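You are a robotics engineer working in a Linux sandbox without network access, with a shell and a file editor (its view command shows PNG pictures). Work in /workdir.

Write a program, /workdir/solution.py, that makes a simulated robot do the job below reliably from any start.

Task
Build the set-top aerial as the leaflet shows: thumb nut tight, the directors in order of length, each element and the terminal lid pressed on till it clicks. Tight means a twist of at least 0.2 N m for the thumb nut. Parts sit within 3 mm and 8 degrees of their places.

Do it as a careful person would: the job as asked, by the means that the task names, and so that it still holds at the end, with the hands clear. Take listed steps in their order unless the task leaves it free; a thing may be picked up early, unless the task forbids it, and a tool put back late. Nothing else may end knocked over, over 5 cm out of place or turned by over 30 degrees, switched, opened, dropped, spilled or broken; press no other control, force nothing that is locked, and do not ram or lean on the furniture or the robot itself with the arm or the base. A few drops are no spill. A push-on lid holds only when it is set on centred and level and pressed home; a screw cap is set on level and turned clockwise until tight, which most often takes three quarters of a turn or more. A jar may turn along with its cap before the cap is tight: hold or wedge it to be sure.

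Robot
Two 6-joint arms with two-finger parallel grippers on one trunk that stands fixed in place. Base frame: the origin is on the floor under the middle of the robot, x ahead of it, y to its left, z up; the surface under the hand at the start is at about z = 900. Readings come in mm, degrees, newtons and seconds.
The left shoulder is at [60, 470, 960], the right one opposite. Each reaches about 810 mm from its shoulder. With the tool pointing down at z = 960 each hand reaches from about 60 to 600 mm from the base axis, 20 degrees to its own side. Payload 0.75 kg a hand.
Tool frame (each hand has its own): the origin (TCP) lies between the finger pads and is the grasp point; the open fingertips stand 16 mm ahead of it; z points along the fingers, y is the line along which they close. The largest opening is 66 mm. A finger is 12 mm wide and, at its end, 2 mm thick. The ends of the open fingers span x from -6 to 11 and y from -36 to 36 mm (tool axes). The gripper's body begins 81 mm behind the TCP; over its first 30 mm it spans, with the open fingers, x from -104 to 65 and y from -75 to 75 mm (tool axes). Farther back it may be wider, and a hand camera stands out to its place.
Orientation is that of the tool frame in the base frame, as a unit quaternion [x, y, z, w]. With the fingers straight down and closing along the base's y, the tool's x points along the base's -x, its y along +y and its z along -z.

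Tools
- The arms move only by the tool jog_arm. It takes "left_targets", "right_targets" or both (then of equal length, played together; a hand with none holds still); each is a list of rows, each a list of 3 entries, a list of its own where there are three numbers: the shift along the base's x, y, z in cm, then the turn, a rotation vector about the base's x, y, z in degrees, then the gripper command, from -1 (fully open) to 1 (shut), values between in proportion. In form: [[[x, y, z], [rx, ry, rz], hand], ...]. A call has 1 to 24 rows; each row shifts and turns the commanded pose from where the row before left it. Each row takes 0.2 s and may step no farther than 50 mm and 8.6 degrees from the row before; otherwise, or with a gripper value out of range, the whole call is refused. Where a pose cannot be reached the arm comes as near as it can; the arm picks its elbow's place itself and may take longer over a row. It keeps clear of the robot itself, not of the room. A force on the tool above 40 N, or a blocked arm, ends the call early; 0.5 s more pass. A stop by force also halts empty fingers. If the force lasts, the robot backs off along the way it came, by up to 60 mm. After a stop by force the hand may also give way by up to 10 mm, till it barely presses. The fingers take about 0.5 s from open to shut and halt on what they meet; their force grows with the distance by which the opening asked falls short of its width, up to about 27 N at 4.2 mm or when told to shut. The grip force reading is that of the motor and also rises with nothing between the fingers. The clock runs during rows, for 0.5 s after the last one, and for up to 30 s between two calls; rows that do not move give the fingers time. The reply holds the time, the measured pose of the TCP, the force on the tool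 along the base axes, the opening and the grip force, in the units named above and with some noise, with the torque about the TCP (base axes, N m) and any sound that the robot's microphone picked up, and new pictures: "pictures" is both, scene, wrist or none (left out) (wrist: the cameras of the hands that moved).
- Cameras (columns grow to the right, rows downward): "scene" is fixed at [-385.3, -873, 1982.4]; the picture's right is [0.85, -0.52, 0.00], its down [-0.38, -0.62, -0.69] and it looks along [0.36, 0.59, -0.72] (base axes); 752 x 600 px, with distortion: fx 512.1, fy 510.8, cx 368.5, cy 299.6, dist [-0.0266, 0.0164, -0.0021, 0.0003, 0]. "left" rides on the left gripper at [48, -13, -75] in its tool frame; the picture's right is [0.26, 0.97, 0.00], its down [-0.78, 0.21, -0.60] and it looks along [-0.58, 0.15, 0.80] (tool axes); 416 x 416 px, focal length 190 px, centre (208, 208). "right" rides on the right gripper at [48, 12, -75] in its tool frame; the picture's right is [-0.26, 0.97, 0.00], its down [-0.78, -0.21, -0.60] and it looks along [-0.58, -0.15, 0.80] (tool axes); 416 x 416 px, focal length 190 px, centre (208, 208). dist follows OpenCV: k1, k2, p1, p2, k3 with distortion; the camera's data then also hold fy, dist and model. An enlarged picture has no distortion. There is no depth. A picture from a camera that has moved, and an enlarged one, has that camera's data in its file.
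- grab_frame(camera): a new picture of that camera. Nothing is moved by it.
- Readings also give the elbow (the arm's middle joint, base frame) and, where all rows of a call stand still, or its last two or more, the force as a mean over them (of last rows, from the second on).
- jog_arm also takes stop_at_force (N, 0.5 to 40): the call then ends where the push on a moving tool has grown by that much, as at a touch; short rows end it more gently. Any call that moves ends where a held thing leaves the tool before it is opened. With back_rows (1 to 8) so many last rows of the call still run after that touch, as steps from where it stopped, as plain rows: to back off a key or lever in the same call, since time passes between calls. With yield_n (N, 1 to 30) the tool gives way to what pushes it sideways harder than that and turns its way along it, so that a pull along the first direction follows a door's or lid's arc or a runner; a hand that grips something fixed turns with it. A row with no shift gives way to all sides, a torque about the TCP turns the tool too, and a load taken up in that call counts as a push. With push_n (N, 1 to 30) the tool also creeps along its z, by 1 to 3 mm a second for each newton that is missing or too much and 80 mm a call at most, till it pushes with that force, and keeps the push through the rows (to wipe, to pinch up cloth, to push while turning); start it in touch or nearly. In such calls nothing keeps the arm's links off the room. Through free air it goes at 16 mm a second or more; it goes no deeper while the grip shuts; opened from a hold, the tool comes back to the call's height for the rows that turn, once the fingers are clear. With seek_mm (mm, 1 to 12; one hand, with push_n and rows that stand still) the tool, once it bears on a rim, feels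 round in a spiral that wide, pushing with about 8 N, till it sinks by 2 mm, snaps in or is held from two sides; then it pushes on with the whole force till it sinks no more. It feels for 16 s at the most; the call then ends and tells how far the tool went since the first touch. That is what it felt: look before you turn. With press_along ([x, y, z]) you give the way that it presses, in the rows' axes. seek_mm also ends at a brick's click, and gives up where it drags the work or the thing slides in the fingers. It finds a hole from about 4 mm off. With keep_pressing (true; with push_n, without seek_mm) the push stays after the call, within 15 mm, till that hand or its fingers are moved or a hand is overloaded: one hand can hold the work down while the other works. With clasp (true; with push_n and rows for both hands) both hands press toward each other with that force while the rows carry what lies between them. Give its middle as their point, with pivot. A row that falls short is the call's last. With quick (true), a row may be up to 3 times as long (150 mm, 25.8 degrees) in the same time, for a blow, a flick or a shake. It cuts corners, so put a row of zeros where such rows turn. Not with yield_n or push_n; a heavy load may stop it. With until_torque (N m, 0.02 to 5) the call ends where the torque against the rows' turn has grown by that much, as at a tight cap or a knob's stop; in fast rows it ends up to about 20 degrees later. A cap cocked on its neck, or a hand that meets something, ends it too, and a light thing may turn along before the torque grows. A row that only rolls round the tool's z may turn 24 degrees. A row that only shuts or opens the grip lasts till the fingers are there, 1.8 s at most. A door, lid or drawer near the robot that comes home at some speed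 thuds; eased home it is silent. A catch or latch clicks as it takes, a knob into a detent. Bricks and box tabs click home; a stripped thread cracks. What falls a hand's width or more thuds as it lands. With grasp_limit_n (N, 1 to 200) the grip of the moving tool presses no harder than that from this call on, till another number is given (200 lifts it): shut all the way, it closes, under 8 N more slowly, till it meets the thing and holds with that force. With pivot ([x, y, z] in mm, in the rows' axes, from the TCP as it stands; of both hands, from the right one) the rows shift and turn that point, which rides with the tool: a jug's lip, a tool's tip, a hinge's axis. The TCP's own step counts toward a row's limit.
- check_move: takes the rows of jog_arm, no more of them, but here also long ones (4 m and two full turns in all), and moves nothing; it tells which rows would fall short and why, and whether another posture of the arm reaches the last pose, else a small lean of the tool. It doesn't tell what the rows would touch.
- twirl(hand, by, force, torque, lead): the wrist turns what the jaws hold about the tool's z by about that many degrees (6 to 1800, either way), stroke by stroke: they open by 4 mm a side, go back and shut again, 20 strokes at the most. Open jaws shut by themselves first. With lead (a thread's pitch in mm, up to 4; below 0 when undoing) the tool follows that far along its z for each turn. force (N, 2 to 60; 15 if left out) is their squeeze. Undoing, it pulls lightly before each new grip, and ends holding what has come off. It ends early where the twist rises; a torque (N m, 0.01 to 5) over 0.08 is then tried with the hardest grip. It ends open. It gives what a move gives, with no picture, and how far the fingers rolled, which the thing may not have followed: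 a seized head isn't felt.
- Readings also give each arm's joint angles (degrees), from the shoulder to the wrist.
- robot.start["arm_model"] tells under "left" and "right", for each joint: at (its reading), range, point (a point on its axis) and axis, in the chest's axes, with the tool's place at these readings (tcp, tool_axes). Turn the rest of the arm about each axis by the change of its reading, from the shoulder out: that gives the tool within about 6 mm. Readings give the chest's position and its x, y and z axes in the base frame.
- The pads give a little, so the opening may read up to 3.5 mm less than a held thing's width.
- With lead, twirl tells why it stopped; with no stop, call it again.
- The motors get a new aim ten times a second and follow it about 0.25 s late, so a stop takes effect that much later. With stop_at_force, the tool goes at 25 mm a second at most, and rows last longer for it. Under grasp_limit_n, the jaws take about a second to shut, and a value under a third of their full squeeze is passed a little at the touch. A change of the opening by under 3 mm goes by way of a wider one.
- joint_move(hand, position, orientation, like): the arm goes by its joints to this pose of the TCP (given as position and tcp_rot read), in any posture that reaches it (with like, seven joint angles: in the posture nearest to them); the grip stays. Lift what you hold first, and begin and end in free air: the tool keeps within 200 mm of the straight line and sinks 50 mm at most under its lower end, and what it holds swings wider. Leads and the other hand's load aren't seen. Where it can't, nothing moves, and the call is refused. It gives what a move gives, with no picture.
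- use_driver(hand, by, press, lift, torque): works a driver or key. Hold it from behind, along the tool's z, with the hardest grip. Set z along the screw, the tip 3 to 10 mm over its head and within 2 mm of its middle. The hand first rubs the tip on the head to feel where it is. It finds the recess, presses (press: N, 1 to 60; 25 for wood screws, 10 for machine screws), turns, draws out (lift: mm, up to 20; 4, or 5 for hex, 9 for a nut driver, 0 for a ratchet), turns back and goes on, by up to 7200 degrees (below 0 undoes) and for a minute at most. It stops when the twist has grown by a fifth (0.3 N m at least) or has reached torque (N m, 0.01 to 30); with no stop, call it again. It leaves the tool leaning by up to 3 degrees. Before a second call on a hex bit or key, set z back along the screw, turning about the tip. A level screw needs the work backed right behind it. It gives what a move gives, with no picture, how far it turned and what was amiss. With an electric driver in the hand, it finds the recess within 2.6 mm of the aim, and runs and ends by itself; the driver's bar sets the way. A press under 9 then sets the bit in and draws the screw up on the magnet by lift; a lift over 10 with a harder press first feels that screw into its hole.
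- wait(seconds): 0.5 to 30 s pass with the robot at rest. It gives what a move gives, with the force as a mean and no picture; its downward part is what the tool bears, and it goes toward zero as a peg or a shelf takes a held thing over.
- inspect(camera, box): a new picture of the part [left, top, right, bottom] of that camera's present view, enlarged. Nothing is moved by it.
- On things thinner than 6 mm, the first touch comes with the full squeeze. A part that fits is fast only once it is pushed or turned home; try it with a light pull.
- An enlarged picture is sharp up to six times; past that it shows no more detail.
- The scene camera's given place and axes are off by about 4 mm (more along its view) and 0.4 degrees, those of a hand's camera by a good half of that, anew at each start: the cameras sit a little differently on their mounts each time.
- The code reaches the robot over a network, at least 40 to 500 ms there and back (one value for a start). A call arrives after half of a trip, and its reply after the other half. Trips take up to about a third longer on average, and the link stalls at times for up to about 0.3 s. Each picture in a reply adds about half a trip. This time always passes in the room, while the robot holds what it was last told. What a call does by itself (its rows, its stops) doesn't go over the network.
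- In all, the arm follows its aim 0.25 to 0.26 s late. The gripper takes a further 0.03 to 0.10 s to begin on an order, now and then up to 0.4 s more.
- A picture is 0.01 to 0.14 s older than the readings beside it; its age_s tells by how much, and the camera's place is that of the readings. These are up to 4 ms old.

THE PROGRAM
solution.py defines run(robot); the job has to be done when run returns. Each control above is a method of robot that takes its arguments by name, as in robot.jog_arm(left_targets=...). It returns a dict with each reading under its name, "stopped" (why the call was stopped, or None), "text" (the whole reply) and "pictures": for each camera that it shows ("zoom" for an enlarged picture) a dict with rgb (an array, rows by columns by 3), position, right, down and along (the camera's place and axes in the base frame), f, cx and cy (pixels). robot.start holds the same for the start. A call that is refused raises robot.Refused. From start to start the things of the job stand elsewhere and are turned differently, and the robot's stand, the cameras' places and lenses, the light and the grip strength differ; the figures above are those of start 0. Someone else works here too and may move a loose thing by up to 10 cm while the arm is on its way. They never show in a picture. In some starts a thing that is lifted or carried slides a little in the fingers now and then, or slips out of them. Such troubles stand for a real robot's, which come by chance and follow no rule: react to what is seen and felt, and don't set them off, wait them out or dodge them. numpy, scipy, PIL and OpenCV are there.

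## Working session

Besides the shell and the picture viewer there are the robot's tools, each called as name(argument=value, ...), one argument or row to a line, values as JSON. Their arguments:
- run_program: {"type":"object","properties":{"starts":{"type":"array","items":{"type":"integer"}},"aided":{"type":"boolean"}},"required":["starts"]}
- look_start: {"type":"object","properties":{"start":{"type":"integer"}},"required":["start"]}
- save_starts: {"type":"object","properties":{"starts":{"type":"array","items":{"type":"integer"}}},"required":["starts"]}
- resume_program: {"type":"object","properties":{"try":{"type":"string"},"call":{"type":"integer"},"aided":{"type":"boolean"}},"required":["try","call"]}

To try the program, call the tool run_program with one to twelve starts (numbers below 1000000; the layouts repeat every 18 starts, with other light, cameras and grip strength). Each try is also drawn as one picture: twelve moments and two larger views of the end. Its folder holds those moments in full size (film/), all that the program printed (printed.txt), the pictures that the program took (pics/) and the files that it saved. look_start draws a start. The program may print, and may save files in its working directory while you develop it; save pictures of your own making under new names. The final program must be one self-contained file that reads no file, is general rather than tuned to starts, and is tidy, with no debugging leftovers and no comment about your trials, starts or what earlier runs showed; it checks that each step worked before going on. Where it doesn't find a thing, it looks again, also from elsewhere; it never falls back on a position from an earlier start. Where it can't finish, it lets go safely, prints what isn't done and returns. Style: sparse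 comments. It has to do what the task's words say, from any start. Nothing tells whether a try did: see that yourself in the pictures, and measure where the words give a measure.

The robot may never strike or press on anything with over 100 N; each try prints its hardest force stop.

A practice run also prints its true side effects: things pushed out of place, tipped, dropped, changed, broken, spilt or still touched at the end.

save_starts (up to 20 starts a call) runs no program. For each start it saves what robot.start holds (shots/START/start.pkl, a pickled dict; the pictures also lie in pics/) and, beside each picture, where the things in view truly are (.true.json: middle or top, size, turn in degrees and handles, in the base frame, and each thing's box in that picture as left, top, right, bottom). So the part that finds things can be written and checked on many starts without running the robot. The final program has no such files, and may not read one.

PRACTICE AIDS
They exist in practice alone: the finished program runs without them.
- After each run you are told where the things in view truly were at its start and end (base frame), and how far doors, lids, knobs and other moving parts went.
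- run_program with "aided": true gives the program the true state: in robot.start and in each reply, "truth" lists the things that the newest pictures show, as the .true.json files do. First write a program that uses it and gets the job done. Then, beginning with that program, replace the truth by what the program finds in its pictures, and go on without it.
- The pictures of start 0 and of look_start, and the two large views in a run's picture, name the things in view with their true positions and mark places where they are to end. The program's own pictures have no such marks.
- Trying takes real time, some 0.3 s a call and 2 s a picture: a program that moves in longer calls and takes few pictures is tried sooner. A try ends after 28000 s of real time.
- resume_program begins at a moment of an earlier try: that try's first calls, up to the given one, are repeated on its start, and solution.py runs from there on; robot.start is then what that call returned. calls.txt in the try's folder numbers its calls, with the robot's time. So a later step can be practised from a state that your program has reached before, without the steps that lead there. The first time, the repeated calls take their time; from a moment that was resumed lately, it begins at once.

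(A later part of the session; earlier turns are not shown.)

```bash
cd /workdir && cat src/n_build.py src/k_look.py
```

```text
# ---------------------------------------------------------------- building

ENTRIES = {"mast": 34, "boom": 31.3, "nut": 16.3, "lid": 6}  # the height over its seat at which a part first touches
CLICKING = ("reflector", "dipole", "lid", *DIRECTORS)
TIGHT, SNUG = 0.24, 0.31  # the least twist and the one aimed for, in N m beyond that of the free-running nut
NUT_WIDTH, PITCH, STROKE = 24.8, 1.0, 280


def key_point(body):
    """Where a part meets its seat, in the part's frame."""
    return STUD_HOLE * EX * (body.name == "boom")


class Builder(SitePlanner):
    """Fits the parts in the leaflet's order."""

    def __init__(self, robot):
        super().__init__(robot)
        self.tight = False

    def host(self, body):
        return self.bodies[SEATS[body.name][0]]

    def seat(self, body):
        return self.host(body).pose @ SEATS[body.name][1]

    def height(self, body):
        return apply(inv(self.seat(body)) @ body.pose, key_point(body))[2]

    def sits(self, body):
        """Whether the part is on its seat; the boom droops and the nut stands high until it is tight."""
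        seat, point = self.seat(body), key_point(body)
        gap = apply(body.pose, point) - apply(seat, point)
        turn = norm(offset(alike(body.name, body.pose), seat)[:, 3:]).min()
        high, askew = {"nut": (12, 22), "boom": (5.5, 11)}.get(body.name, (4.6 if body.name == "lid" else 5.5, 9))
        return norm(gap[:2]) < 6.5 and abs(gap[2]) < high and turn < askew

    def carry_along(self, host, before):
        """What is fitted on a part that has moved has moved with it."""
        for body in self.fitted:
            if self.host(body) is host:
                old, body.local = body.local, host.local @ inv(before) @ body.local
                self.carry_along(body, old)

    def track(self, body, views):
        """Brings the pose of a part of the aerial up to date, and tells whether it was seen there."""
        before, pivot = body.local, pose(key_point(body))
        bases = [before @ spin(0, -np.degrees(np.arcsin(before[2, 1])))]
        if body.name in SEATS:
            seats = alike(body.name, self.seat(body))
            bases.append(seats[norm(offset(seats, before)).argmin()])
        turns = [np.eye(4), *spin(2, np.array([-3, 3])), *spin(1, np.array([-7, -3.5, 3.5, 7]))]
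        starts = [base @ pivot @ turn @ inv(pivot) for base in bases for turn in turns[:7 if body.name in SEATS else 3]]
        guess = refit(body, starts, views, self.others(body), (4, 4, 3, 1, 1, 3),
                      lambda where: 0.002 * norm(offset(where @ pivot, before @ pivot)))
        if guess.support > 0.8 * SURE:
            body.adopt(guess)
            self.carry_along(body, before)
        return guess.support > 0.8 * SURE

    def review(self, body):
        radius, views = np.clip(norm(body.shape.high) + 20, 40, 240), []
        for _ in range(2):
            views.append(self.look(body.middle, radius, views, 40, [body]))
        if body.name in CLICKING:
            self.track(self.host(body), views)
        return self.track(body, views)

    def boom_reversed(self):
        """The foot looks the same both ways round; only the boom on it tells which is which."""
        site, boom, views = self.bodies["foot"].pose, self.bodies["boom"], []
        for _ in range(3):
            views.append(self.look(apply(site, 115 * EZ), 300, views, 60))
        stud = pose(key_point(boom))
        swings = [stud @ spin(2, yaw) @ spin(1, droop) @ inv(stud) for yaw in (-3, 0, 3) for droop in (0, 3.5, 7)]
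        supposed, reverse = (refit(boom, where @ swings, views, [], (4, 4, 4, 1, 3, 3), lambda _: 0).support
                             for where in layout(alike("foot", site))["boom"])
        return reverse > max(supposed + 0.08, 0.8 * SURE)

    def find_aerial(self):
        foot, before = self.bodies["foot"], self.bodies["foot"].local
        if not self.review(foot):
            self.locate(foot)
            foot.local = found = foot.local @ spin(2, 180 * (angle(before[:3, 0], foot.pose[:3, 0]) > 90))
            self.carry_along(foot, before)
            if self.bodies["boom"] in self.fitted and self.boom_reversed():
                foot.local = found @ spin(2, 180)
                self.carry_along(foot, found)
        for body in self.fitted[:2]:
            self.review(body)

    def watch(self, body, sides=2):
        """Measures a held part and its seat together, with its own hand's camera and with the other one's."""
        host, entry = self.host(body), ENTRIES.get(body.name, 9)
        point = apply(self.seat(body), key_point(body) + (entry + 6) * EZ)
        radius = {"nut": 32, "lid": 45}.get(body.name, 75)
        views = [self.zoom(body.holder, point, 0.8 * radius)]
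        for _ in range(sides):
            views.append(self.look(point, radius, views, 25, [body, host]))
        self.feel(body, views)
        if not self.track(host, views):
            self.find_aerial()
            return False
        before = host.local
        fit([body, host], views, self.others(body, host), (2.5, 1.5, 1.2), leeway=(2, 2, 2, 1, 1, 1))
        self.carry_along(host, before)
        return body.support > 0.7 * SURE

    def line_up(self, body, attempt):
        """Holds the part just over its seat; later attempts aim a little beside where the last one stuck."""
        arm, entry = body.holder, ENTRIES.get(body.name, 9)
        aside = spin(2, 137 * attempt)[:3, 0] * 0.6 * np.sqrt(max(attempt - 1, 0))
        for _ in range(6):
            seen = self.watch(body, 1 if self.height(body) > entry + 10 else 2)
            goal = pose(aside - entry * EZ) @ self.seat(body) @ shift(z=entry) @ inv(body.local)
            error = offset(shift(z=entry + 5) @ goal, arm.tool)
            if not seen or norm(error[:2]) > 15 or norm(error[3:]) > 12:
                arm.follow(arm.line(shift(z=10) @ arm.tool, 5))
                self.hover(body)
            elif norm(error * (1, 1, 0.5, 1, 1, 1)) > 3.5:
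                arm.settle(shift(z=entry + 5) @ goal, 2, step=5)
            else:
                arm.settle(shift(z=entry + 3) @ goal, 0.7, step=3)
                return goal
        raise Trouble(f"the {body.name} does not line up with its seat")

    def hover(self, body):
        turned = self.carry(body, alike(body.name, self.seat(body)))
        body.local, body.holder.taken = alike(body.name, np.array([body.local, body.holder.taken]))[:, -turned]

    def lower(self, body, goal):
        """Lets a part down in short steps, and tells whether it went in."""
        arm, entry = body.holder, ENTRIES.get(body.name, 9)
        end = 7 if body.name == "nut" else 0
        for height in np.linspace(entry, end, 2 + int((entry - end) / 6))[1:]:
            arm.follow(arm.line(shift(z=height) @ goal, 2), free=False)
            if offset(arm.tool, goal)[2] > height + 2.5 and body.name not in CLICKING:
                pivot = shift(z=height) @ goal @ body.local @ pose(key_point(body))
                turns = np.sin(np.linspace(0, 4 * np.pi, 21)) * (12 if body.name == "nut" else 1.5)
                arm.follow(arm.along(pivot @ spin(2, turns) @ inv(pivot) @ shift(z=height) @ goal), free=False)
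            if offset(arm.tool, goal)[2] > height + 3.2:
                break
        return offset(arm.tool, goal)[2] < end + 4.5

    def press(self, body, most):
        """Presses a held part on, harder and harder, square to the boom as that dips; tells whether it clicked."""
        arm, seats, trim = body.holder, alike(body.name, self.seat(body)), 0
        seat, socket = seats[norm(offset(seats, body.pose)).argmin()], self.bodies["foot"].pose @ shift(z=30)
        lever = (inv(socket) @ seat)[0, 3]
        for force in np.arange(3, most + 1, 1.5):
            sunk = max(2 - self.height(body), 0)
            if self.snapped or sunk > 6 + abs(lever) / 16 or arm.reading("contact_force")[2] > most + 11:
                break
            aim = socket @ spin(1, np.degrees(sunk * lever / (lever ** 2 + 80 ** 2))) @ inv(socket) @ seat
            aim[2, 3] = body.pose[2, 3]
            lag = arm.line(aim @ inv(body.local))[-1] - arm.q
            trim = np.clip(trim + 0.6 * lag, -2 * SOFTNESS, 2 * SOFTNESS)
            arm.push(-force * aim[:3, 2], body.pose[:3, 3], lag + trim)
        # Easing off a part that has clicked would pry it loose again, so that one is let go of under pressure.
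        for _ in range(0 if self.snapped else 2):
            arm.push(-1.0 * EZ, body.pose[:3, 3])
        return self.snapped

    def insert(self, body):
        arm = body.holder
        self.hover(body)
        for attempt in range(9 if body.name == "nut" else 5):
            goal, self.snapped = self.line_up(body, attempt), False
            inside = self.lower(body, goal)
            if body.name in CLICKING:
                inside = self.press(body, 10 if inside else 5) or self.watch(body) and self.sits(body)
            elif inside:
                arm.push(-2.5 * EZ, apply(body.pose, key_point(body)))
            if inside:
                arm.let_go()
                arm.back_off()
                return
            arm.follow(arm.line(shift(z=ENTRIES.get(body.name, 9) + 6) @ goal, 4))
        raise Trouble(f"the {body.name} does not go onto its seat")

    def press_again(self, body):
        grasps, where = Grasps(body.name, body.shape), self.seat(body)
        body.local, self.snapped, self.popped = where, False, False
        cost = self.seat_costs(body, where, self.obstacles(body), turned=False) + grasps.costs
        if not np.isfinite(cost.min()):
            raise NoWay(f"no hand gets at the {body.name}")
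        side, index = np.unravel_index((cost + self.whims(cost.shape)).argmin(), cost.shape)
        arm = self.arms[side]
        self.grip(arm, body, grasps.tools[index], grasps.widths[index])
        self.press(body, 15)
        arm.let_go()
        arm.back_off()
        body.local = where

    def seen_seated(self, body):
        return any(self.review(body) and self.sits(body) for _ in range(2))

    def on_aerial(self, body):
        """Whether a part that was let go of up on the aerial is still there."""
        if body.holder or body.local is None:
            return False
        return norm(offset(body.pose, self.seat(body))[:3]) < 30 and self.review(body)

    def fit_part(self, body):
        if self.setbacks:
            self.find_aerial()
        aloft = self.on_aerial(body)
        if not (aloft and self.sits(body)):
            site = self.bodies["foot"].pose
            if not aloft:
                self.uncover(body, site)
            try:
                self.fetch(body, self.seat_costs(body, self.seat(body), self.obstacles(body)))
            except NoGrasp:
                self.move_aside(body, self.ghosts(site, body.name), self.onward_costs(body, site))
                raise
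            self.insert(body)
            if not self.snapped and not self.seen_seated(body):
                raise Trouble(f"the {body.name} is not on its seat")
        if body.name in CLICKING:
            if not self.snapped and self.missing_clicks() >= 0:
                self.press_again(body)
            if not self.snapped and self.missing_clicks() >= 0:
                raise Trouble(f"the {body.name} has not clicked")
            body.local = self.seat(body)
        self.fitted.append(body)
        self.snapped = False

    def missing_clicks(self):
        return sum(body.name in CLICKING for body in self.fitted) - self.clicks

    def mend(self):
        """After a pop, presses the parts on again, the latest first, till every click is accounted for."""
        covered = [self.host(body) for body in self.fitted]
        suspects = [body for body in self.fitted if body.name in CLICKING and body not in covered]
        for _ in range(len(suspects) + 6):
            if not suspects or not (self.popped or self.missing_clicks() > 0):
                break
            if not self.seen_seated(suspects[-1]):
                self.fitted.remove(suspects[-1])
                self.popped = False
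            else:
                try:
                    self.press_again(suspects[-1])
                except NoWay as trouble:
                    print(f"Not sure of a click: {trouble}.")
            if not self.popped:
                suspects.pop()
        self.clicks, self.snapped = self.clicks + self.missing_clicks(), False

    def twist(self, arm):
        return np.mean([self.call("wait", seconds=0.5)[f"{arm.name}_moment"][2] for _ in range(3)])

    def has_nut(self, arm):
        """Whether the fingers are square on the nut and clear of the boom, whose rubbing would pass for twist."""
        over_boom = apply(arm.tool, FINGERTIP)[2] - self.seat(self.bodies["nut"])[2, 3]
        return abs(arm.width - NUT_WIDTH) < 3 and over_boom > 1.5

    def twist_home(self, arm, free_twist):
        """Turns on in small steps, bearing down to keep the foot still, and tells whether the nut got tight."""
        arm.push(-3.5 * EZ)
        most = 0.0
        for step in range(16):
            if not self.has_nut(arm):
                break
            twist = self.twist(arm) - free_twist
            most = max(most, twist)
            if twist > SNUG or arm.margin(arm.tool) < -3 or (step > 4 and most < 0.06):
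                break
            arm.roll(np.clip(60 * (SNUG - twist), 4, 8))
        arm.push((0, 0, 0))
        return most > TIGHT

    def stroke(self, arm, twists):
        """Grips the nut and turns it as far as the wrist goes, or till it is tight."""
        arm.set_opening(0)
        for _ in range(2):
            if abs(arm.width - NUT_WIDTH) > 3:
                raise Trouble("the fingers have no hold on the nut")
            if arm.roll(STROKE / 2, until_torque=0.11)["stopped"] or arm.reading("moment")[2] > np.median(twists) + 0.1:
                self.tight = self.twist_home(arm, np.median(twists))
                break
            twists.append(arm.reading("moment")[2])
        arm.set_opening(NUT_WIDTH + SLACK)

    def tighten(self):
        nut, twists = self.bodies["nut"], [0.05]
        if self.setbacks:
            self.find_aerial()
        arm = min(self.arms, key=lambda arm: strain(arm, screwing_pose(arm, nut.pose)))
        for strokes in range(16):
            if self.tight:
                return self.find_aerial()
            above, arm.opening = shift(z=12) @ screwing_pose(arm, nut.pose, 150), NUT_WIDTH + SLACK
            if strokes:
                arm.follow(arm.arc(arm.q, arm.ik(above)))
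            else:
                self.move(arm, shift(z=6) @ above)
            if strokes % 3 == 0:
                own = self.zoom(arm, nut.middle, 30)
                nut.local = levelled(nut.local, nut.local[2, 3])
                if not self.track(nut, [own, self.look(nut.middle, 40, [own], 25, [nut], [self.other(arm)])]):
                    raise Trouble("the nut is not where it was")
            arm.settle(screwing_pose(arm, nut.pose, 150), 1.5, step=5)
            self.stroke(arm, twists)
            arm.settle(pose(above[:3, 3] + 12 * self.tight * EZ, arm.tool[:3, :3]), 3.5, step=6)
            nut.local[2, 3] = max(nut.local[2, 3] - PITCH * STROKE / 360, self.seat(nut)[2, 3])
        raise Trouble("the nut does not get tight")

    def remaining(self):
        return [name for name in SEATS if self.bodies[name] not in self.fitted]

    def build(self):
        self.survey()
        for name in MARKS:
            if self.bodies[name].support < 0.5:
                self.persist(self.locate, self.bodies[name], tries=3)
        self.persist(self.set_foot)
        for _ in range(2 * len(SEATS)):
            if not self.remaining():
                return
            name = self.remaining()[0]
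            self.persist(self.fit_part, self.bodies[name])
            if name == "nut":
                self.persist(self.tighten)
            self.persist(self.mend)

    def finish(self):
        """Leaves the hands empty and clear of the aerial."""
        for arm in self.arms if self.room else ():
            with contextlib.suppress(Trouble):
                self.persist(self.rest, arm)


def run(robot):
    builder = Builder(robot)
    try:
        builder.build()
        print("The aerial is built.")
    except SETBACKS as trouble:
        undone = builder.remaining() + ["tightening the nut"] * (not builder.tight)
        print(f"Stopped: {trouble}. Not done: {', '.join(undone) or 'making sure of every click'}.")
    builder.finish()


# ---------------------------------------------------------------- moving about and looking

SURVEY = [  # the left hand's x, y, z, yaw, pitch and roll; the right hand mirrors them
    (260, 150, 1135, 10, -10, 0), (330, 200, 1135, -60, 0, -12), (360, 330, 1150, -75, -12, -8),
    (370, 470, 1180, -65, 0, -12), (340, 600, 1190, -80, -15, 0), (260, 620, 1190, -10, -18, 0),
    (330, 480, 1180, 5, 0, 10), (290, 340, 1150, -5, -22, -8), (370, 540, 1190, 70, -8, 10),
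    (370, 400, 1160, 80, -15, 5), (360, 260, 1140, 65, 0, 12)]
SURVEY_MIDDLE = [(320, 110, 1125, 75, 0, 20), (290, 30, 1125, 0, -15, 20)]
REST = (270, 370, 1190, -25, -18, 0)
SURE = 0.36  # the support above which a fit is believed


def mirrored(arm, x, y, z, yaw, pitch, roll):
    return shift(x, arm.side * y, z) @ fingers_down(arm.side * yaw, pitch, arm.side * roll)


def balls_of(arm):
    return arm_balls(arm, arm.q, cargo_of(arm))


def heart(body):
    """The point of a part that is looked at."""
    return apply(body.pose, MARKS[body.name][1]) if body.name in MARKS else body.middle


def spots_on(body, point, radius):
    """A few points of a body, most of them near a given point."""
    cloud = apply(body.pose, body.shape.cloud)
    distances = norm(cloud - point)
    return cloud[np.argsort(distances)[(np.linspace(0, 0.9, 9) ** 2 * np.sum(distances < radius)).astype(int)]]


def hidden_share(eyes, spots, bodies):
    hidden = np.zeros((len(spots), len(eyes)), bool)
    for body in bodies:
        if apply(body.pose, body.shape.corners)[:, 2].max() > spots[:, 2].min():
            back = inv(body.pose)
            hidden |= [body.shape.hides(apply(back, eyes), spot) for spot in apply(back, spots)]
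    return hidden.mean(0)


class Workplace(Rig):
    """The robot together with what it knows of the table."""

    def __init__(self, robot):
        super().__init__(robot)
        self.bodies = {name: Body(name, shape) for name, shape in part_shapes().items()}
        self.room, self.calibration, self.fitted, self.setbacks = None, None, [], 0

    def others(self, *bodies):
        return [body for body in self.bodies.values() if body.local is not None and body not in bodies]

    def obstacles(self, *without, extra=(), beside=None):
        standing_about = [body for body in self.others(*without) if not body.holder]
        return Obstacles(self.room, [*standing_about, *extra], balls_of(beside) if beside else ())

    def travel(self, arm, goal):
        for _ in range(3):
            stations = Route(arm, goal, self.obstacles(beside=self.other(arm))).find()
            arm.follow([q for a, b in zip([arm.q, *stations], stations) for q in arm.arc(a, b)])
            if norm(offset(arm.tool, goal)[:3]) < 20:
                return
        raise Trouble(f"the {arm.name} arm is held up")

    def rest(self, arm):
        self.travel(arm, mirrored(arm, *REST))

    def move(self, arm, goal):
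        """Takes the tool to a pose; the other arm makes room if it is in the way."""
        other = self.other(arm)
        if arm.margin(goal) < -8:
            raise Trouble(f"the {arm.name} arm does not reach")
        if not other.held and gaps(arm_balls(arm, arm.ik(goal), cargo_of(arm)), balls_of(other)).min() < 70:
            self.rest(other)
        try:
            self.travel(arm, goal)
        except NoWay:
            if other.held:
                raise
            self.rest(other)
            self.travel(arm, goal)

    def photograph(self, arm):
        return View(arm, self.call("grab_frame", camera=arm.name)["pictures"][arm.name])

    def zoom(self, arm, point, radius):
        local = apply(inv(arm.tool @ arm.mount), point)
        half = np.clip(arm.f * radius * norm(local) / local[2] ** 2, 32, arm.centre.min() - 1)
        middle = np.clip(arm.centre + arm.f * local[:2] / local[2], half, 2 * arm.centre - half)
        box = np.r_[middle - half, middle + half].tolist()
        return View(arm, self.call("inspect", camera=arm.name, box=box)["pictures"]["zoom"])

    def viewpoint(self, arm, point, radius, earlier, elevation, subjects):
        """The cost of the arm's best pose to look at a point from, and that pose."""
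        other, distance = self.other(arm), np.clip(120 + 1.6 * radius, 220, 420)
        yaw, dip, roll, away = CHANCE.uniform((0, 12, 0, 0.7 * distance), (360, 88, 360, 560), (7000, 4)).T
        cameras = pose(point) @ spin(2, yaw) @ spin(1, 90 + dip) @ spin(2, roll) @ pose(np.outer(away, -EZ))
        tools = cameras @ spin(0, -35) @ inv(arm.mount)
        if angle(apply(inv(arm.tool @ arm.mount @ spin(0, 35)), point) * (0.5, 1, 1), EZ) < 9:
            tools[0] = arm.tool
        tools = tools[(arm.margin(tools) > 4) & (tools[:, 2, 3] > TABLE + (70 if subjects else 200))][:500]
        balls = arm_balls(arm, arm.ik(tools), hand_balls(FULL_OPENING))
        tools = tools[(self.obstacles().clearance(balls).min(1) > 28) & (gaps(balls, balls_of(other)).min(1) > 70)]
        if not len(tools):
            return np.inf, None
        eyes, hand = (tools @ arm.mount)[:, :3, 3], Body("hand", hand_shape(round(other.width)), other.tool)
        hidden = hidden_share(eyes, point + np.r_[ring(14, 5, 0), ring(5, 3, 12)], [*self.others(*subjects), hand])
        for body in subjects:
            hidden += hidden_share(eyes, spots_on(body, point, radius), [*self.others(body), hand]) ** 2
        cost = (3.5 * hidden + np.abs(norm(eyes - point) - distance) / 250 + strain(arm, tools) / 2
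                + np.abs(90 - angle(eyes - point, EZ) - elevation) / 40
                + np.sqrt(norm((arm.ik(tools) - arm.q) * Route.LEVERS)) / 18
                + sum(5 * (1 - norm(np.cross(unit(eyes - point), unit(view.eye - point)))) ** 1.5 for view in earlier))
        return cost.min(), tools[cost.argmin()]

    def look(self, point, radius, earlier=(), elevation=55, subjects=(), arms=None):
        """An enlarged view of a place from a free hand, from another side than the earlier views."""
        arms = arms or [arm for arm in self.arms if not arm.held]
        options = [(*self.viewpoint(arm, point, radius, earlier, elevation, subjects), arm) for arm in arms]
        _, tool, arm = min(options, key=lambda option: option[0])
        if tool is None:
            raise Trouble("no place to look from")
        if norm(offset(tool, arm.tool)) > 0.5:
            self.travel(arm, tool)
        return self.zoom(arm, point, radius)

    def sweep(self):
        """Takes both hands over the whole table, picturing it from many sides."""
        views = []
        stops = [(self.arms, stop) for stop in SURVEY]
        stops += [([arm], stop) for arm in self.arms for stop in (*SURVEY_MIDDLE, REST)]
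        for arms, stop in stops:
            self.play({arm: arm.rows(arm.arc(arm.q, arm.ik(mirrored(arm, *stop)))) for arm in arms})
            views += [self.photograph(arm) for arm in arms if stop is not REST]
        return views

    def survey(self):
        """Calibrates the arms and finds the parts and the clutter."""
        views = self.sweep()
        self.calibration = Calibration(self.arms, views)
        top, ground = TopView(views, 12), TopView(views, 2)
        foot, boom = self.bodies["foot"], self.bodies["boom"]
        foot.adopt(identify_flat(foot, top, views, []))
        for board in identify_boards(map(self.bodies.get, BOARDS), top, views, [foot]):
            self.bodies[board.name].adopt(board)
        boom.adopt(identify_flat(boom, top, views, self.others()))
        edge = ground.front_edge()
        votes = Votes(views, [PAINTS[paint] for paint, _, _ in MARKS.values()], WORK_LOW, WORK_HIGH, 6)
        votes.shares[ground.covered(edge, self.others(), 70)[ground.cells(votes.grid)]] = 0
        votes.shares[apply(inv(edge), votes.grid)[..., 0] < -12] = 0
        for name in ("foot", "boom", *MARKS):
            body = self.bodies[name]
            if name in MARKS:
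                for guess in identify(body, votes.marks(name)[:12], views, self.others())[:1]:
                    body.adopt(guess)
            if body.support > SURE:
                votes.erase(body)
        grounded = [self.bodies[name] for name in ("foot", *BOARDS)]
        believed = [body for body in self.others(*grounded) if body.support > SURE]
        self.calibration.refine(grounded + believed, views, grounded)
        self.room = Room(ground, edge, self.others(), views)

    def examine(self, body, earlier):
        """Looks closely at where a loose part is thought to be, and tells whether it is there."""
        radius, views = np.clip(norm(body.shape.high) + 12, 40, 240 if body.name in FLAT else 100), []
        for _ in range(2):
            views.append(self.look(body.middle, radius, views, subjects=[body]))
        earlier += views
        others, tries = self.others(body), [body]
        for guess in tries:
            guess = polished(guess, views, others)
            surprising = body.name != "foot" and (len(earlier) > 2 or norm(guess.middle - body.middle) > 6)
            if min(guess.score, guess.support) > SURE + 0.1 * surprising:
                body.adopt(guess)
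                self.calibration.learn(body)
                return True
            if len(tries) == 1 and body.name in MARKS:
                tries += self.candidates(body, earlier, heart(body), 60)[:1]
        return False

    def candidates(self, body, views, centre, radius):
        others = self.others(body)
        if body.name == "foot":
            return [identify_flat(body, TopView(views, 12), views, others)]
        if body.name == "boom":
            return identify_fallen_boom(body, views, others)
        low, high = np.r_[centre[:2] - radius, TABLE + 3], np.r_[centre[:2] + radius, TABLE + 165]
        votes = Votes(views, [PAINTS[MARKS[body.name][0]]], low, high, 5)
        for other in others:
            votes.erase(other)
        marks = votes.marks(body.name)
        marks = marks[(self.room.clutter(marks) > 0) & (self.room.inset(marks) > -12)]
        low = marks[:, 2] < TABLE + 55
        return identify(body, np.r_[marks[low][:9], marks[~low][:4]], views, others)

    def locate(self, body):
        """Finds a loose part: where it was last, else near there, else anywhere on the table."""
        last, views = body.local, []
        places = [(self.room.edge[0, 3] + 130, y) for y in (-100, 150, -350, 400, -600, 600)]
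        if last is not None:
            if body.holder or self.examine(body, views):
                return
            places = [body.middle[:2]] * 2 + sorted(places, key=lambda place: norm(place - body.middle[:2]))
        for place in places * 2:
            centre, views = np.r_[place, TABLE + 15], views[-12:]
            for count in range(4):
                views.append(self.look(centre, 190, views[len(views) - count:], 65))
            for guess in self.candidates(body, views, centre, 230)[:2]:
                body.adopt(guess)
                if guess.score > 0.35 and self.examine(body, views):
                    return
                body.local = last
        raise Lost(f"the {body.name} is nowhere to be seen")
```

```bash
cd /workdir && cat src/l_handle.py src/m_site.py
```

```text
# ---------------------------------------------------------------- handling parts

RISES = {"foot": 0, "mast": 46, "boom": 46, "nut": 27}  # how far a part is lifted straight up from where it sits


def rise_of(body):
    return RISES.get(body.name, 24)


class Handler(Workplace):
    """Picks parts up, passes them from hand to hand and puts them down."""

    def reach_costs(self, body, places, obstacles, usable=True):
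        """By arm, place and grasp: the cost of taking the part from that place, or of leaving it there."""
        grasps = Grasps(body.name, body.shape)
        usable = np.broadcast_to(usable, grasps.firm.shape)
        costs = np.full((2, len(places), len(usable)), np.inf)
        costs[:, :, usable] = [access(arm, places[:, None] @ grasps.tools[usable], grasps.widths[usable], obstacles,
                                      rise_of(body)) for arm in self.arms]
        return costs

    def pick_costs(self, body, obstacles):
        return self.reach_costs(body, body.pose[None], obstacles)[:, 0]

    def lying_on(self, body):
        """The other bodies that the part would catch on when lifted."""
        lifted = inv(pose(np.outer(np.arange(4, 40, 3), EZ)) @ body.pose)
        return [other for other in self.others(body, *self.fitted) if other.name in MARKS
                and norm(other.middle - body.middle) < norm(other.shape.high) + norm(body.shape.high)
                and body.shape.distance(apply(lifted @ other.pose, other.shape.cloud)).min() < 0.5]

    def approach(self, arm, body, grasp, width):
        arm.opening = min(width + SLACK, FULL_OPENING)
        self.move(arm, body.pose @ grasp @ shift(z=-35))
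        return self.zoom(arm, apply(body.pose @ grasp, FINGERTIP), np.clip(body.shape.high.max(), 35, 70))

    def close_on(self, arm, body, grasp, width):
        arm.settle(body.pose @ grasp @ shift(z=-20), 2.5)
        arm.settle(body.pose @ grasp, step=6)
        error = offset(inv(body.pose @ grasp) @ arm.tool, np.eye(4)) * (1, 0, 1, 0, 1, 0)
        arm.set_opening(0)
        if abs(arm.width + 0.7 - width) > 3:
            arm.set_opening(max(width, arm.width) + SLACK)
            arm.back_off()
            raise Trouble(f"the fingers missed the {body.name}")
        arm.take(body, inv(grasp @ nudged(np.eye(4), error)))

    def grip(self, arm, body, grasp, width):
        """Takes hold of a loose part, after a last look that it is still there."""
        view, guess = self.approach(arm, body, grasp, width), body.at(body.local)
        views = [view, *(trace.view for trace in body.traces)]
        fit([guess], views, self.others(body), (4, 2, 1.5), leeway=(4, 4, 4, 1.5, 1.5, 3))
        if support([trace for trace in guess.traces if trace.view is view]) < 0.4 * body.support:
            raise Trouble(f"the {body.name} is not where it was")
        body.local, body.traces = guess.local, []
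        self.close_on(arm, body, grasp, width)

    def feel(self, body, views):
        """Finds how a held part sits: it may have slid or swung, but it stays midway between the fingers."""
        def change(local, since):
            return offset(local @ inv(since) @ pivot, pivot)

        def doubt(local):
            askew = norm(change(local, arm.taken) * (0, 1, 0, 0.3, 0, 0.3))
            moved = norm(change(local, body.local) * (1.5, 1.5, 1.5, 1, 1, 1))
            sunk = np.mean(obstacles.from_bodies(apply(arm.tool @ local, skin)) < -2)
            return 0.02 * min(max(askew - 2, 0), 6) + min(moved / 90, 0.25) / len(views) ** 1.5 + min(sunk, 0.1)

        arm, pivot, tries = body.holder, pose(FINGERTIP - 5 * EZ), []
        obstacles, skin = self.obstacles(), body.shape.cloud[body.shape.cloud[:, 2] > 0][::4]
        centred = nudged(pivot, change(body.local, arm.taken) * (1, 0, 1, 0.5, 1, 0.5)) @ inv(pivot) @ arm.taken
        down = unit(-arm.tool[2, :3] * (1, 0, 1) + 0.3 * EZ)
        for turns, slides in [((0, 6, -6, 14, -14), (0 * EZ, 9 * down)), ((0, 10, -10), (10 * EX, -10 * EX, -9 * down)),
                              (np.r_[-84:-20:12, 24:90:12], (3 * down,))][:2 + (len(views) > 1)]:
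            starts = [pose(slide) @ pivot @ spin(1, turn) @ inv(pivot) @ centred for turn in turns for slide in slides]
            tries.append(refit(body, starts, views, self.others(body), (5, 0.7, 5, 1, 3 * len(views), 1), doubt))
            tries[-1].score = tries[-1].support - doubt(tries[-1].local)
            if best(tries).support > 1.2 * SURE:
                break
        body.adopt(best(tries))
        self.calibration.learn(body)

    def meeting(self, body, wanted):
        """A pose in the air for the giving hand, and the grasp with which the other hand takes the part there."""
        grasps, giver, obstacles = Grasps(body.name, body.shape), body.holder, self.obstacles()
        taker = self.other(giver)
        room = gaps(grasps.balls, grasps.bulk(inv(body.local), giver.width)).min(1)
        wanted = np.where(room > -3, wanted + np.exp(-room / 8), np.inf)
        options = np.argsort(wanted)[:min(40, np.isfinite(wanted).sum())]
        low, high = (280, -160, 1010, 0, 0, 0), (480, 160, 1200, 360, 100, 360)
        x, y, z, yaw, tilt, roll = CHANCE.uniform(low, high, (9000, 6)).T
        tools = pose(np.c_[x, y, z]) @ fingers_down(yaw, tilt) @ spin(2, roll)
        tools = tools[(giver.margin(tools) > 3) & (self.room.inset((tools @ body.local)[:, :3, 3]) > 70)]
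        takes = (tools @ body.local)[:, None] @ grasps.tools[options]
        cost = (strain(giver, tools) + strain(giver, tools @ shift(z=-35)) + tools[:, 2, 3] / 200)[:, None]
        cost = (cost + strain(taker, takes) + strain(taker, takes @ shift(z=-35))) / 2 + wanted[options]
        for i, j in zip(*np.unravel_index(np.argsort(cost, None)[:min(1500, np.isfinite(cost).sum())], cost.shape)):
            way, hand = takes[i, j] @ pose(np.outer((0, 35), -EZ)), hand_balls(grasps.widths[options[j]] + SLACK)
            giving = arm_balls(giver, giver.ik(tools[i]), hand_balls(giver.width))
            if (obstacles.spare(giver, tools[i][None], cargo_of(giver))[0] > 15
                    and obstacles.spare(taker, way, hand).min() > 15
                    and gaps(arm_balls(taker, taker.ik(way), hand), giving).min() > 2):
                return tools[i], options[j]
        raise NoWay(f"the hands cannot pass the {body.name}")

    def hand_over(self, body, wanted):
        grasps, giver = Grasps(body.name, body.shape), body.holder
        taker, (tool, index) = self.other(giver), self.meeting(body, wanted)
        self.move(giver, tool)
        own = self.zoom(giver, heart(body), 80)
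        self.feel(body, [own, self.look(heart(body), 90, [own], 30, [body])])
        view = self.approach(taker, body, grasps.tools[index], grasps.widths[index])
        self.feel(body, [view, self.zoom(giver, heart(body), 60)])
        self.close_on(taker, body, grasps.tools[index], grasps.widths[index])
        giver.let_go()
        giver.back_off()
        return index

    def pick_up(self, body, onward):
        grasps = Grasps(body.name, body.shape)
        total = self.pick_costs(body, self.obstacles(body)) + onward
        if not np.isfinite(total.min()):
            raise NoGrasp(f"no grasp serves for the {body.name}")
        side, index = np.unravel_index(total.argmin(), total.shape)
        arm = self.arms[side]
        self.grip(arm, body, grasps.tools[index], grasps.widths[index])
        arm.follow(arm.line(shift(z=rise_of(body) + 4) @ arm.tool, 8))
        return index

    def fetch(self, body, places):
        """Takes a fresh grasp of a part, one with a finite cost at the places, and returns its index."""
        grasps = Grasps(body.name, body.shape)
        onward = grasps.relayed(places)
        wanted = onward + grasps.costs + self.whims(onward.shape)
        index = None if body.holder else self.pick_up(body, wanted)
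        while True:
            side = self.arms.index(body.holder)
            if index is not None and places[side, index] <= onward[side, index]:
                return index
            index = self.hand_over(body, wanted[1 - side])

    def whims(self, shape):
        """After setbacks, chance has a say in the choices, so that a failed way is not just repeated."""
        return CHANCE.uniform(0, 0.5 * self.setbacks + 1e-6, shape)

    def carry(self, body, places):
        """Brings a held part over the handiest of the places, and returns that place's index."""
        arm = body.holder
        cost = access(arm, places @ inv(body.local), arm.width, self.obstacles(), rise_of(body), leeway=3.5)
        if not np.isfinite(cost.min()):
            raise NoWay(f"the {body.name} sits badly in the fingers")
        self.move(arm, shift(z=rise_of(body)) @ places[cost.argmin()] @ inv(body.local))
        return cost.argmin()

    def elbow_room(self, body, spots):
        """How far a part at each spot would stay from where the others have to be gripped."""
        hearts = [np.r_[heart(other), 0] for other in self.others(body) if other.name not in BOARDS]
        return gaps(placed(spots, body.shape.balls), np.array(hearts)).min(1, initial=55)

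    def free_spots(self, body, ghosts=(), count=60):
        """Poses in which the part stands clear on the table or on a board's plate."""
        shape, here = body.shape, np.r_[body.pose[:2, 3], heading(body.pose[:3, 0])]
        x, y, yaw = np.r_[CHANCE.uniform((250, -700, 0), (600, 700, 360), (int(80 * norm(shape.high)), 3)),
                          here + CHANCE.normal(size=(3000, 3)) ** (3, 1, 3) * (20, 200, 4)].T
        spots = pose(np.c_[x, y, 0 * x + TABLE - shape.low[2]]) @ spin(2, yaw)
        boards = [self.bodies[name] for name in BOARDS]
        for board in boards:
            inside = np.abs(apply(inv(board.pose), spots[:, :3, 3])[:, :2]) < board.shape.high[:2] - 25
            spots[inside.all(1), 2, 3] += FLOORS[1] * (body.name != "boom")
        spots = spots[np.min([norm(spots[:, :2, 3] - arm.shoulder[:2]) for arm in self.arms], 0) < 600]
        inset = self.room.inset(apply(spots, shape.corners))
        spots = spots[(inset.min(1) > 15) & (self.room.inset(spots[:, :3, 3]) > 40)]
        parts, everything = self.obstacles(body, *boards, extra=ghosts), self.obstacles(body)
        for balls in (shape.balls[::19], shape.balls[::5], shape.balls):
            spots = spots[parts.clearance(placed(spots, balls), floor=0).min(1, initial=FAR) > 14]
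            spots = spots[everything.clearance(placed(shift(z=10) @ spots, balls)).min(1, initial=FAR) > 7.5]
        return spots[np.argsort(CHANCE.uniform(0, 11, len(spots)) - self.elbow_room(body, spots))[:count]]

    def put_down(self, body, spots):
        arm = body.holder
        spot = spots[self.carry(body, spots)]
        self.feel(body, [self.zoom(arm, apply(arm.tool, FINGERTIP), 80)])
        arm.settle(shift(z=10) @ spot @ inv(body.local), 1.5)
        arm.follow(arm.line(shift(z=-1.5) @ spot @ inv(body.local), 3), free=False)
        arm.let_go()
        arm.back_off()

    def move_aside(self, body, ghosts, onward):
        """Stands a part on a free spot, clear of the ghosts, from which it can go on at the onward costs."""
        grasps, obstacles = Grasps(body.name, body.shape), self.obstacles(body, extra=ghosts)
        spots = self.free_spots(body, ghosts)
        if not len(spots):
            raise NoWay(f"no free spot for the {body.name}")
        steady = grasps.firm | (body.name == "boom") & (grasps.tools[:, 2, 2] < -0.6)
        there = self.reach_costs(body, spots, obstacles, steady)
        going_on = np.minimum((there + (grasps.costs + onward)[:, None]).min((0, 2)), 12)
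        cramped = 6 * (20 / self.elbow_room(body, spots)) ** 2 + 3 * np.exp(-self.room.inset(spots[:, :3, 3]) / 50)
        there += (going_on + cramped + norm(spots[:, :3, 3] - body.middle) / 800)[:, None]
        index = self.fetch(body, there.min(1))
        cost = there[self.arms.index(body.holder), :, index]
        self.put_down(body, spots[cost <= cost.min() + 0.5])

    def empty_hands(self, keep):
        """Sets down what the hands hold: upright if the grasp allows it, else as it hangs."""
        for arm in self.arms:
            if arm.held and not any(arm.held is thing for thing in keep):
                body, obstacles = arm.held, self.obstacles()
                spots = self.free_spots(body, count=200)
                if not np.isfinite(access(arm, spots @ inv(body.local), arm.width, obstacles, rise_of(body))).any():
                    hanging = fingers_down() @ pose(R=body.local[:3, :3])
                    bulk = np.r_[body.shape.corners, apply(inv(body.local), FINGERTIP + 3 * EZ)[None]]
                    spots = shift(z=body.shape.low[2] - apply(hanging, bulk)[:, 2].min()) @ spots @ hanging
                    spots = spots[obstacles.clearance(placed(spots, body.shape.balls)).min(1) > -2]
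                self.put_down(body, spots)

    def withdraw(self):
        """Draws the hands back from whatever they are close to."""
        for arm in self.arms:
            if self.obstacles(beside=self.other(arm)).clearance(balls_of(arm)).min() > 10:
                continue
            if arm.held and arm.held.name != "foot":
                arm.follow(arm.line(shift(z=rise_of(arm.held)) @ arm.tool, 6))
            else:
                arm.let_go()
                arm.back_off()
            if self.room.clutter(balls_of(arm)[:, :3]).min() < 20:
                arm.follow(arm.line(shift(z=40) @ arm.tool, 10))

    def persist(self, step, *arguments, tries=8):
        """Does a step, starting over after each setback, and after every other one with empty hands."""
        for setbacks in range(tries):
            for body in self.bodies.values():
                body.traces = []
            try:
                self.setbacks = setbacks
                if setbacks:
                    self.withdraw()
                self.empty_hands(arguments if setbacks % 2 else ())
                return step(*arguments)
            except SETBACKS as trouble:
                if isinstance(trouble, Lost):
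                    raise
                if setbacks == tries - 1:
                    raise Trouble(trouble) from trouble
                print(f"Trying again: {trouble}.")


# ---------------------------------------------------------------- a place to build

def aside_cost(body):
    """The cost of standing a part elsewhere first."""
    return {"boom": 10, "reflector": 12}.get(body.name, 2.5)


def screwing_pose(arm, nut, turn=0.0):
    """The hand straight over the nut, with the fingertips low on its head."""
    place = nut[..., :3, 3] + 22.5 * EZ
    return pose(place) @ fingers_down(heading(place - arm.shoulder) + turn)


def sliding_way(start, site, timing=1.0, count=25):
    way, share = offset(site, start)[..., None, :], np.linspace(0, 1, count)
    turn = heading(start[:3, 0]) + ((way[..., 5] + 90) % 180 - 90) * share ** timing
    return pose(np.r_[start[:2, 3], TABLE] + way[..., :3] * np.outer(share, (1, 1, 0))) @ spin(2, turn)


def swept(body, way):
    """Whether the foot, or the hand that slides it, would come near a body on this way."""
    local = apply(inv(way), apply(body.pose, thinned(body.shape.cloud, 20)))[..., :2]
    return norm(np.maximum(np.abs(local) - (98, 30), 0)).min((-1, -2)) < (70 if body.name == "mast" else 43)


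class SitePlanner(Handler):
    """Slides the foot to where the arms reach every seat, and clears what would be in the way there."""

    def ghosts(self, site, before=None, way=()):
        """The aerial as it will stand when a given part's turn has come, and the foot on its way."""
        poses = itertools.takewhile(lambda item: item[0] != before, layout(site).items())
        return [self.bodies[name].at(where) for name, where in [*poses, *(("foot", where) for where in way[::3])]]

    def seat_costs(self, body, seat, obstacles, turned=True):
        """By arm and grasp: the cost of seating a part, which a leaning hand does less well."""
        grasps, seats = Grasps(body.name, body.shape), alike(body.name, seat)[:None if turned else 1]
        return self.reach_costs(body, seats, obstacles, grasps.firm).min(1) + 2.5 * (1 + grasps.tools[:, 2, 2])

    def onward_costs(self, body, site):
        obstacles = Obstacles(self.room, self.ghosts(site, body.name))
        return Grasps(body.name, body.shape).relayed(self.seat_costs(body, layout(site)[body.name], obstacles))

    def among(self, *bodies):
        return Obstacles(self.room, [*map(self.bodies.get, BOARDS), *bodies])

    def site_strain(self, sites):
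        """The cost of sliding the foot to each site, of turning the nut there, and of working near the table's edge."""
        foot, poses = self.bodies["foot"], layout(sites)
        way = sliding_way(foot.pose, sites, count=2)
        cost = 2 * np.min([strain(arm, shift(z=40) @ screwing_pose(arm, poses["nut"])) for arm in self.arms], 0)
        cost += np.sqrt(norm(offset(way[:, -1], way[:, 0]))) / 8
        cost += np.maximum(5 - self.room.inset(apply(sites, foot.shape.corners)).min(1), 0) / 10
        return cost + sum(np.clip(1 - self.room.inset(poses[name][:, :3, 3]) / 80, 0, 2) for name in SEATS)

    def site_costs(self, sites, holding):
        """A rough measure of the work and the risk of building at each site, given the costs of holding the parts."""
        cost, poses, way = self.site_strain(sites), layout(sites), sliding_way(self.bodies["foot"].pose, sites, count=5)
        for name in SEATS:
            body = self.bodies[name]
            grasps = Grasps(name, body.shape)
            tools = alike(name, poses[name])[:, ::1 + 3 * (name == "nut"), None] @ grasps.tools[grasps.firm]
            seating = np.stack([strain(arm, shift(z=rise_of(body)) @ tools).min(1) for arm in self.arms], 1)
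            cost += (seating + np.minimum(holding[name] + grasps.costs, 9)[:, grasps.firm]).min((1, 2))
            beside = norm(np.maximum(np.abs(apply(inv(poses["boom"]), heart(body))[:, :2]) - (215, 0), 0))
            shaded = np.clip((130 - beside) / 60, 0, 1) * (name not in ("mast", "boom"))
            cost += aside_cost(body) * np.maximum(swept(body, way), shaded)
        return cost

    def rough_sites(self):
        """Poses of the foot to build at, the likeliest first, each with a way to slide it there."""
        foot, boom, fixed = self.bodies["foot"], self.bodies["boom"], self.among()
        rim = foot.shape.balls[foot.shape.balls[:, 2] < 9][::2]
        x, y, yaw = CHANCE.uniform((260, -500, 0), (570, 420, 360), (40000, 3)).T
        sites = np.r_[alike("foot", foot.pose), pose(np.c_[x, y, 0 * x + TABLE]) @ spin(2, yaw)]
        nuts = sites @ layout(np.eye(4))["nut"]
        sites = sites[np.max([arm.margin(screwing_pose(arm, nuts)) for arm in self.arms], 0) > 0]
        for balls in (rim[::16], rim[::4], rim):
            sites = sites[self.room.inset(apply(sites, balls[:, :3])).min(1) > -30]
            sites = sites[fixed.clearance(placed(sites, balls), floor=0).min(1) > 6]
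        holding = {name: Grasps(name, self.bodies[name].shape).relayed(self.pick_costs(self.bodies[name], fixed))
                   for name in SEATS}
        groups = batches(sites, 200)
        cost = np.concatenate([self.site_costs(group, holding) for group in groups])
        across_boom = np.concatenate([swept(boom, sliding_way(foot.pose, group, count=5)) for group in groups])
        while np.isfinite(cost).any():
            site = sites[cost.argmin()]
            cost[cost.argmin()] = np.inf
            corners = np.concatenate([apply(ghost.pose, ghost.shape.corners) for ghost in self.ghosts(site)[1:]])
            if self.room.clutter(corners).min() < 25:
                continue
            for timing in (1, 0.4, 2.5):
                way = sliding_way(foot.pose, site, timing)
                clearance = fixed.clearance(placed(way, rim), floor=0).min(1)
                if clearance.min() > min(3, clearance[0] - 2):
                    yield site, way
                    awkward = swept(boom, way)
                    cost[norm(offset(sites, site) * (1, 1, 0, 0, 0, 2)) < 35 - 25 * (awkward & ~across_boom)] = np.inf
                    cost += 1.5 * awkward * across_boom
                    break

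    def burdens(self, body, site, way):
        """The cost of getting a part to its seat from where it lies, and the cost if it is moved aside first."""
        boom, onward = self.bodies["boom"], self.onward_costs(body, site) + Grasps(body.name, body.shape).costs
        now, later = ((self.pick_costs(body, self.among(*ghosts)) + onward).min()
                      for ghosts in ([], self.ghosts(site, body.name)))
        if swept(body, way) or body in self.lying_on(boom):
            later = np.inf
        boom_moves = body is boom and later > now + aside_cost(body)
        if boom_moves and len(self.free_spots(body, self.ghosts(site, "boom", way))) < 4:
            return later, np.inf
        return later, min(now, onward.min() + 9) + aside_cost(body)

    def choose_site(self):
        """The foot's pose to build at, the way to slide it there, and the parts to move aside first."""
        parts, options = [self.bodies[name] for name in (*MARKS, "boom")], []
        for site, way in itertools.islice(self.rough_sites(), 40):
            burdens = np.array([self.burdens(body, site, way) for body in parts])
            cost = burdens.min(1).sum() + self.site_strain(site[None])[0] + 0.3 * len(options) + 4 * self.whims(())
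            if np.isfinite(cost):
                options.append((cost, site, way, list(itertools.compress(parts, burdens.argmin(1)))))
            if len(options) == 7:
                break
        if not options:
            raise Trouble("there is no place to build the aerial")
        return min(options, key=lambda option: option[0])[1:]

    def blockers(self, body, onward):
        """The loose parts that have to go before this one can be picked up."""
        covering = [other for other in self.lying_on(body) if body not in self.lying_on(other)]
        loose = sorted((other for other in self.others(body, *self.fitted, *covering) if other.name in MARKS),
                       key=lambda other: norm(apply(other.pose, other.shape.cloud) - heart(body)).min())
        costs = [(self.pick_costs(body, self.obstacles(body, *covering, *loose[:count])) + onward).min()
                 + 2 * sum(map(aside_cost, loose[:count])) for count in range(3)]
        return covering + loose[:np.argmin(costs)]

    def uncover(self, body, site, way=(), waiting=()):
        """Finds a part and takes away what lies on it or crowds it."""
        self.locate(body)
        if not body.holder:
            for other in self.blockers(body, self.onward_costs(body, site)):
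                if other not in waiting:
                    self.clear(other, site, way, [*waiting, body])
                    self.locate(body)

    def clear(self, body, site, way=(), waiting=()):
        """Moves a part aside; a boom that has to move too keeps room to go lengthwise."""
        self.uncover(body, site, way, waiting)
        boom, ghosts = self.bodies["boom"], self.ghosts(site, body.name, way)
        if body is not boom and len(way) and swept(boom, way):
            ghosts += [boom.at(boom.pose @ shift(x)) for x in (-300, 300)]
        self.move_aside(body, ghosts, self.onward_costs(body, site))

    def slide(self, way):
        """Drags the foot by its socket as far along the way as one grasp allows, and returns the rest of the way."""
        foot = self.bodies["foot"]
        grasps = Grasps("foot", foot.shape)
        way = way @ spin(2, 180 * (angle(way[0, :3, 0], foot.pose[:3, 0]) > 90))
        costs = self.reach_costs(foot, way, self.obstacles(foot))
        stretch = np.isfinite(np.cumsum(costs, 1))
        merit = stretch.sum(1) - np.where(stretch, costs, 0).max(1) - self.whims(costs[:, 0].shape)
        side, index = np.unravel_index(merit.argmax(), merit.shape)
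        arm, count = self.arms[side], stretch[side, :, index].sum()
        if count < 2:
            raise NoGrasp("no grasp serves for the foot")
        self.rest(self.other(arm))
        self.grip(arm, foot, grasps.tools[index], grasps.widths[index])
        tools = way[:count] @ inv(levelled(foot.pose, TABLE)) @ arm.tool
        arm.follow(arm.ik(tools), free=False)
        aim = tools[-1]
        for _ in range(4):
            lag = offset(tools[-1], arm.tool) * (1, 1, 0, 0, 0, 1)
            aim = nudged(aim, lag * min(0.9, 12 / norm(lag)))
            if norm(lag) > 4:
                arm.follow(arm.line(aim)[-1:], free=False)
        for _ in range(2):
            arm.push((0, 0, 0))
        arm.let_go()
        arm.back_off()
        return way[count - 1:]

    def set_foot(self):
        foot = self.bodies["foot"]
        site, way, in_the_way = self.choose_site()
        for body, where in [(body, heart(body)) for body in in_the_way]:
            if norm(heart(body) - where) < 15 or swept(body, way):
                self.persist(self.clear, body, site, way, tries=4)
        for slides in range(6):
            self.locate(foot)
            foot.local = foot.local @ spin(2, 180 * (angle(site[:3, 0], foot.pose[:3, 0]) > 90))
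            if norm(offset(foot.pose, site) * (1, 1, 0, 0, 0, 2)) < 8 + 4 * slides:
                return
            if len(way) < 2 or norm(offset(foot.pose, way[0])[:2]) > 15:
                way = sliding_way(foot.pose, site)
            way = self.slide(way)
        raise Trouble("the foot is not in its place")
```

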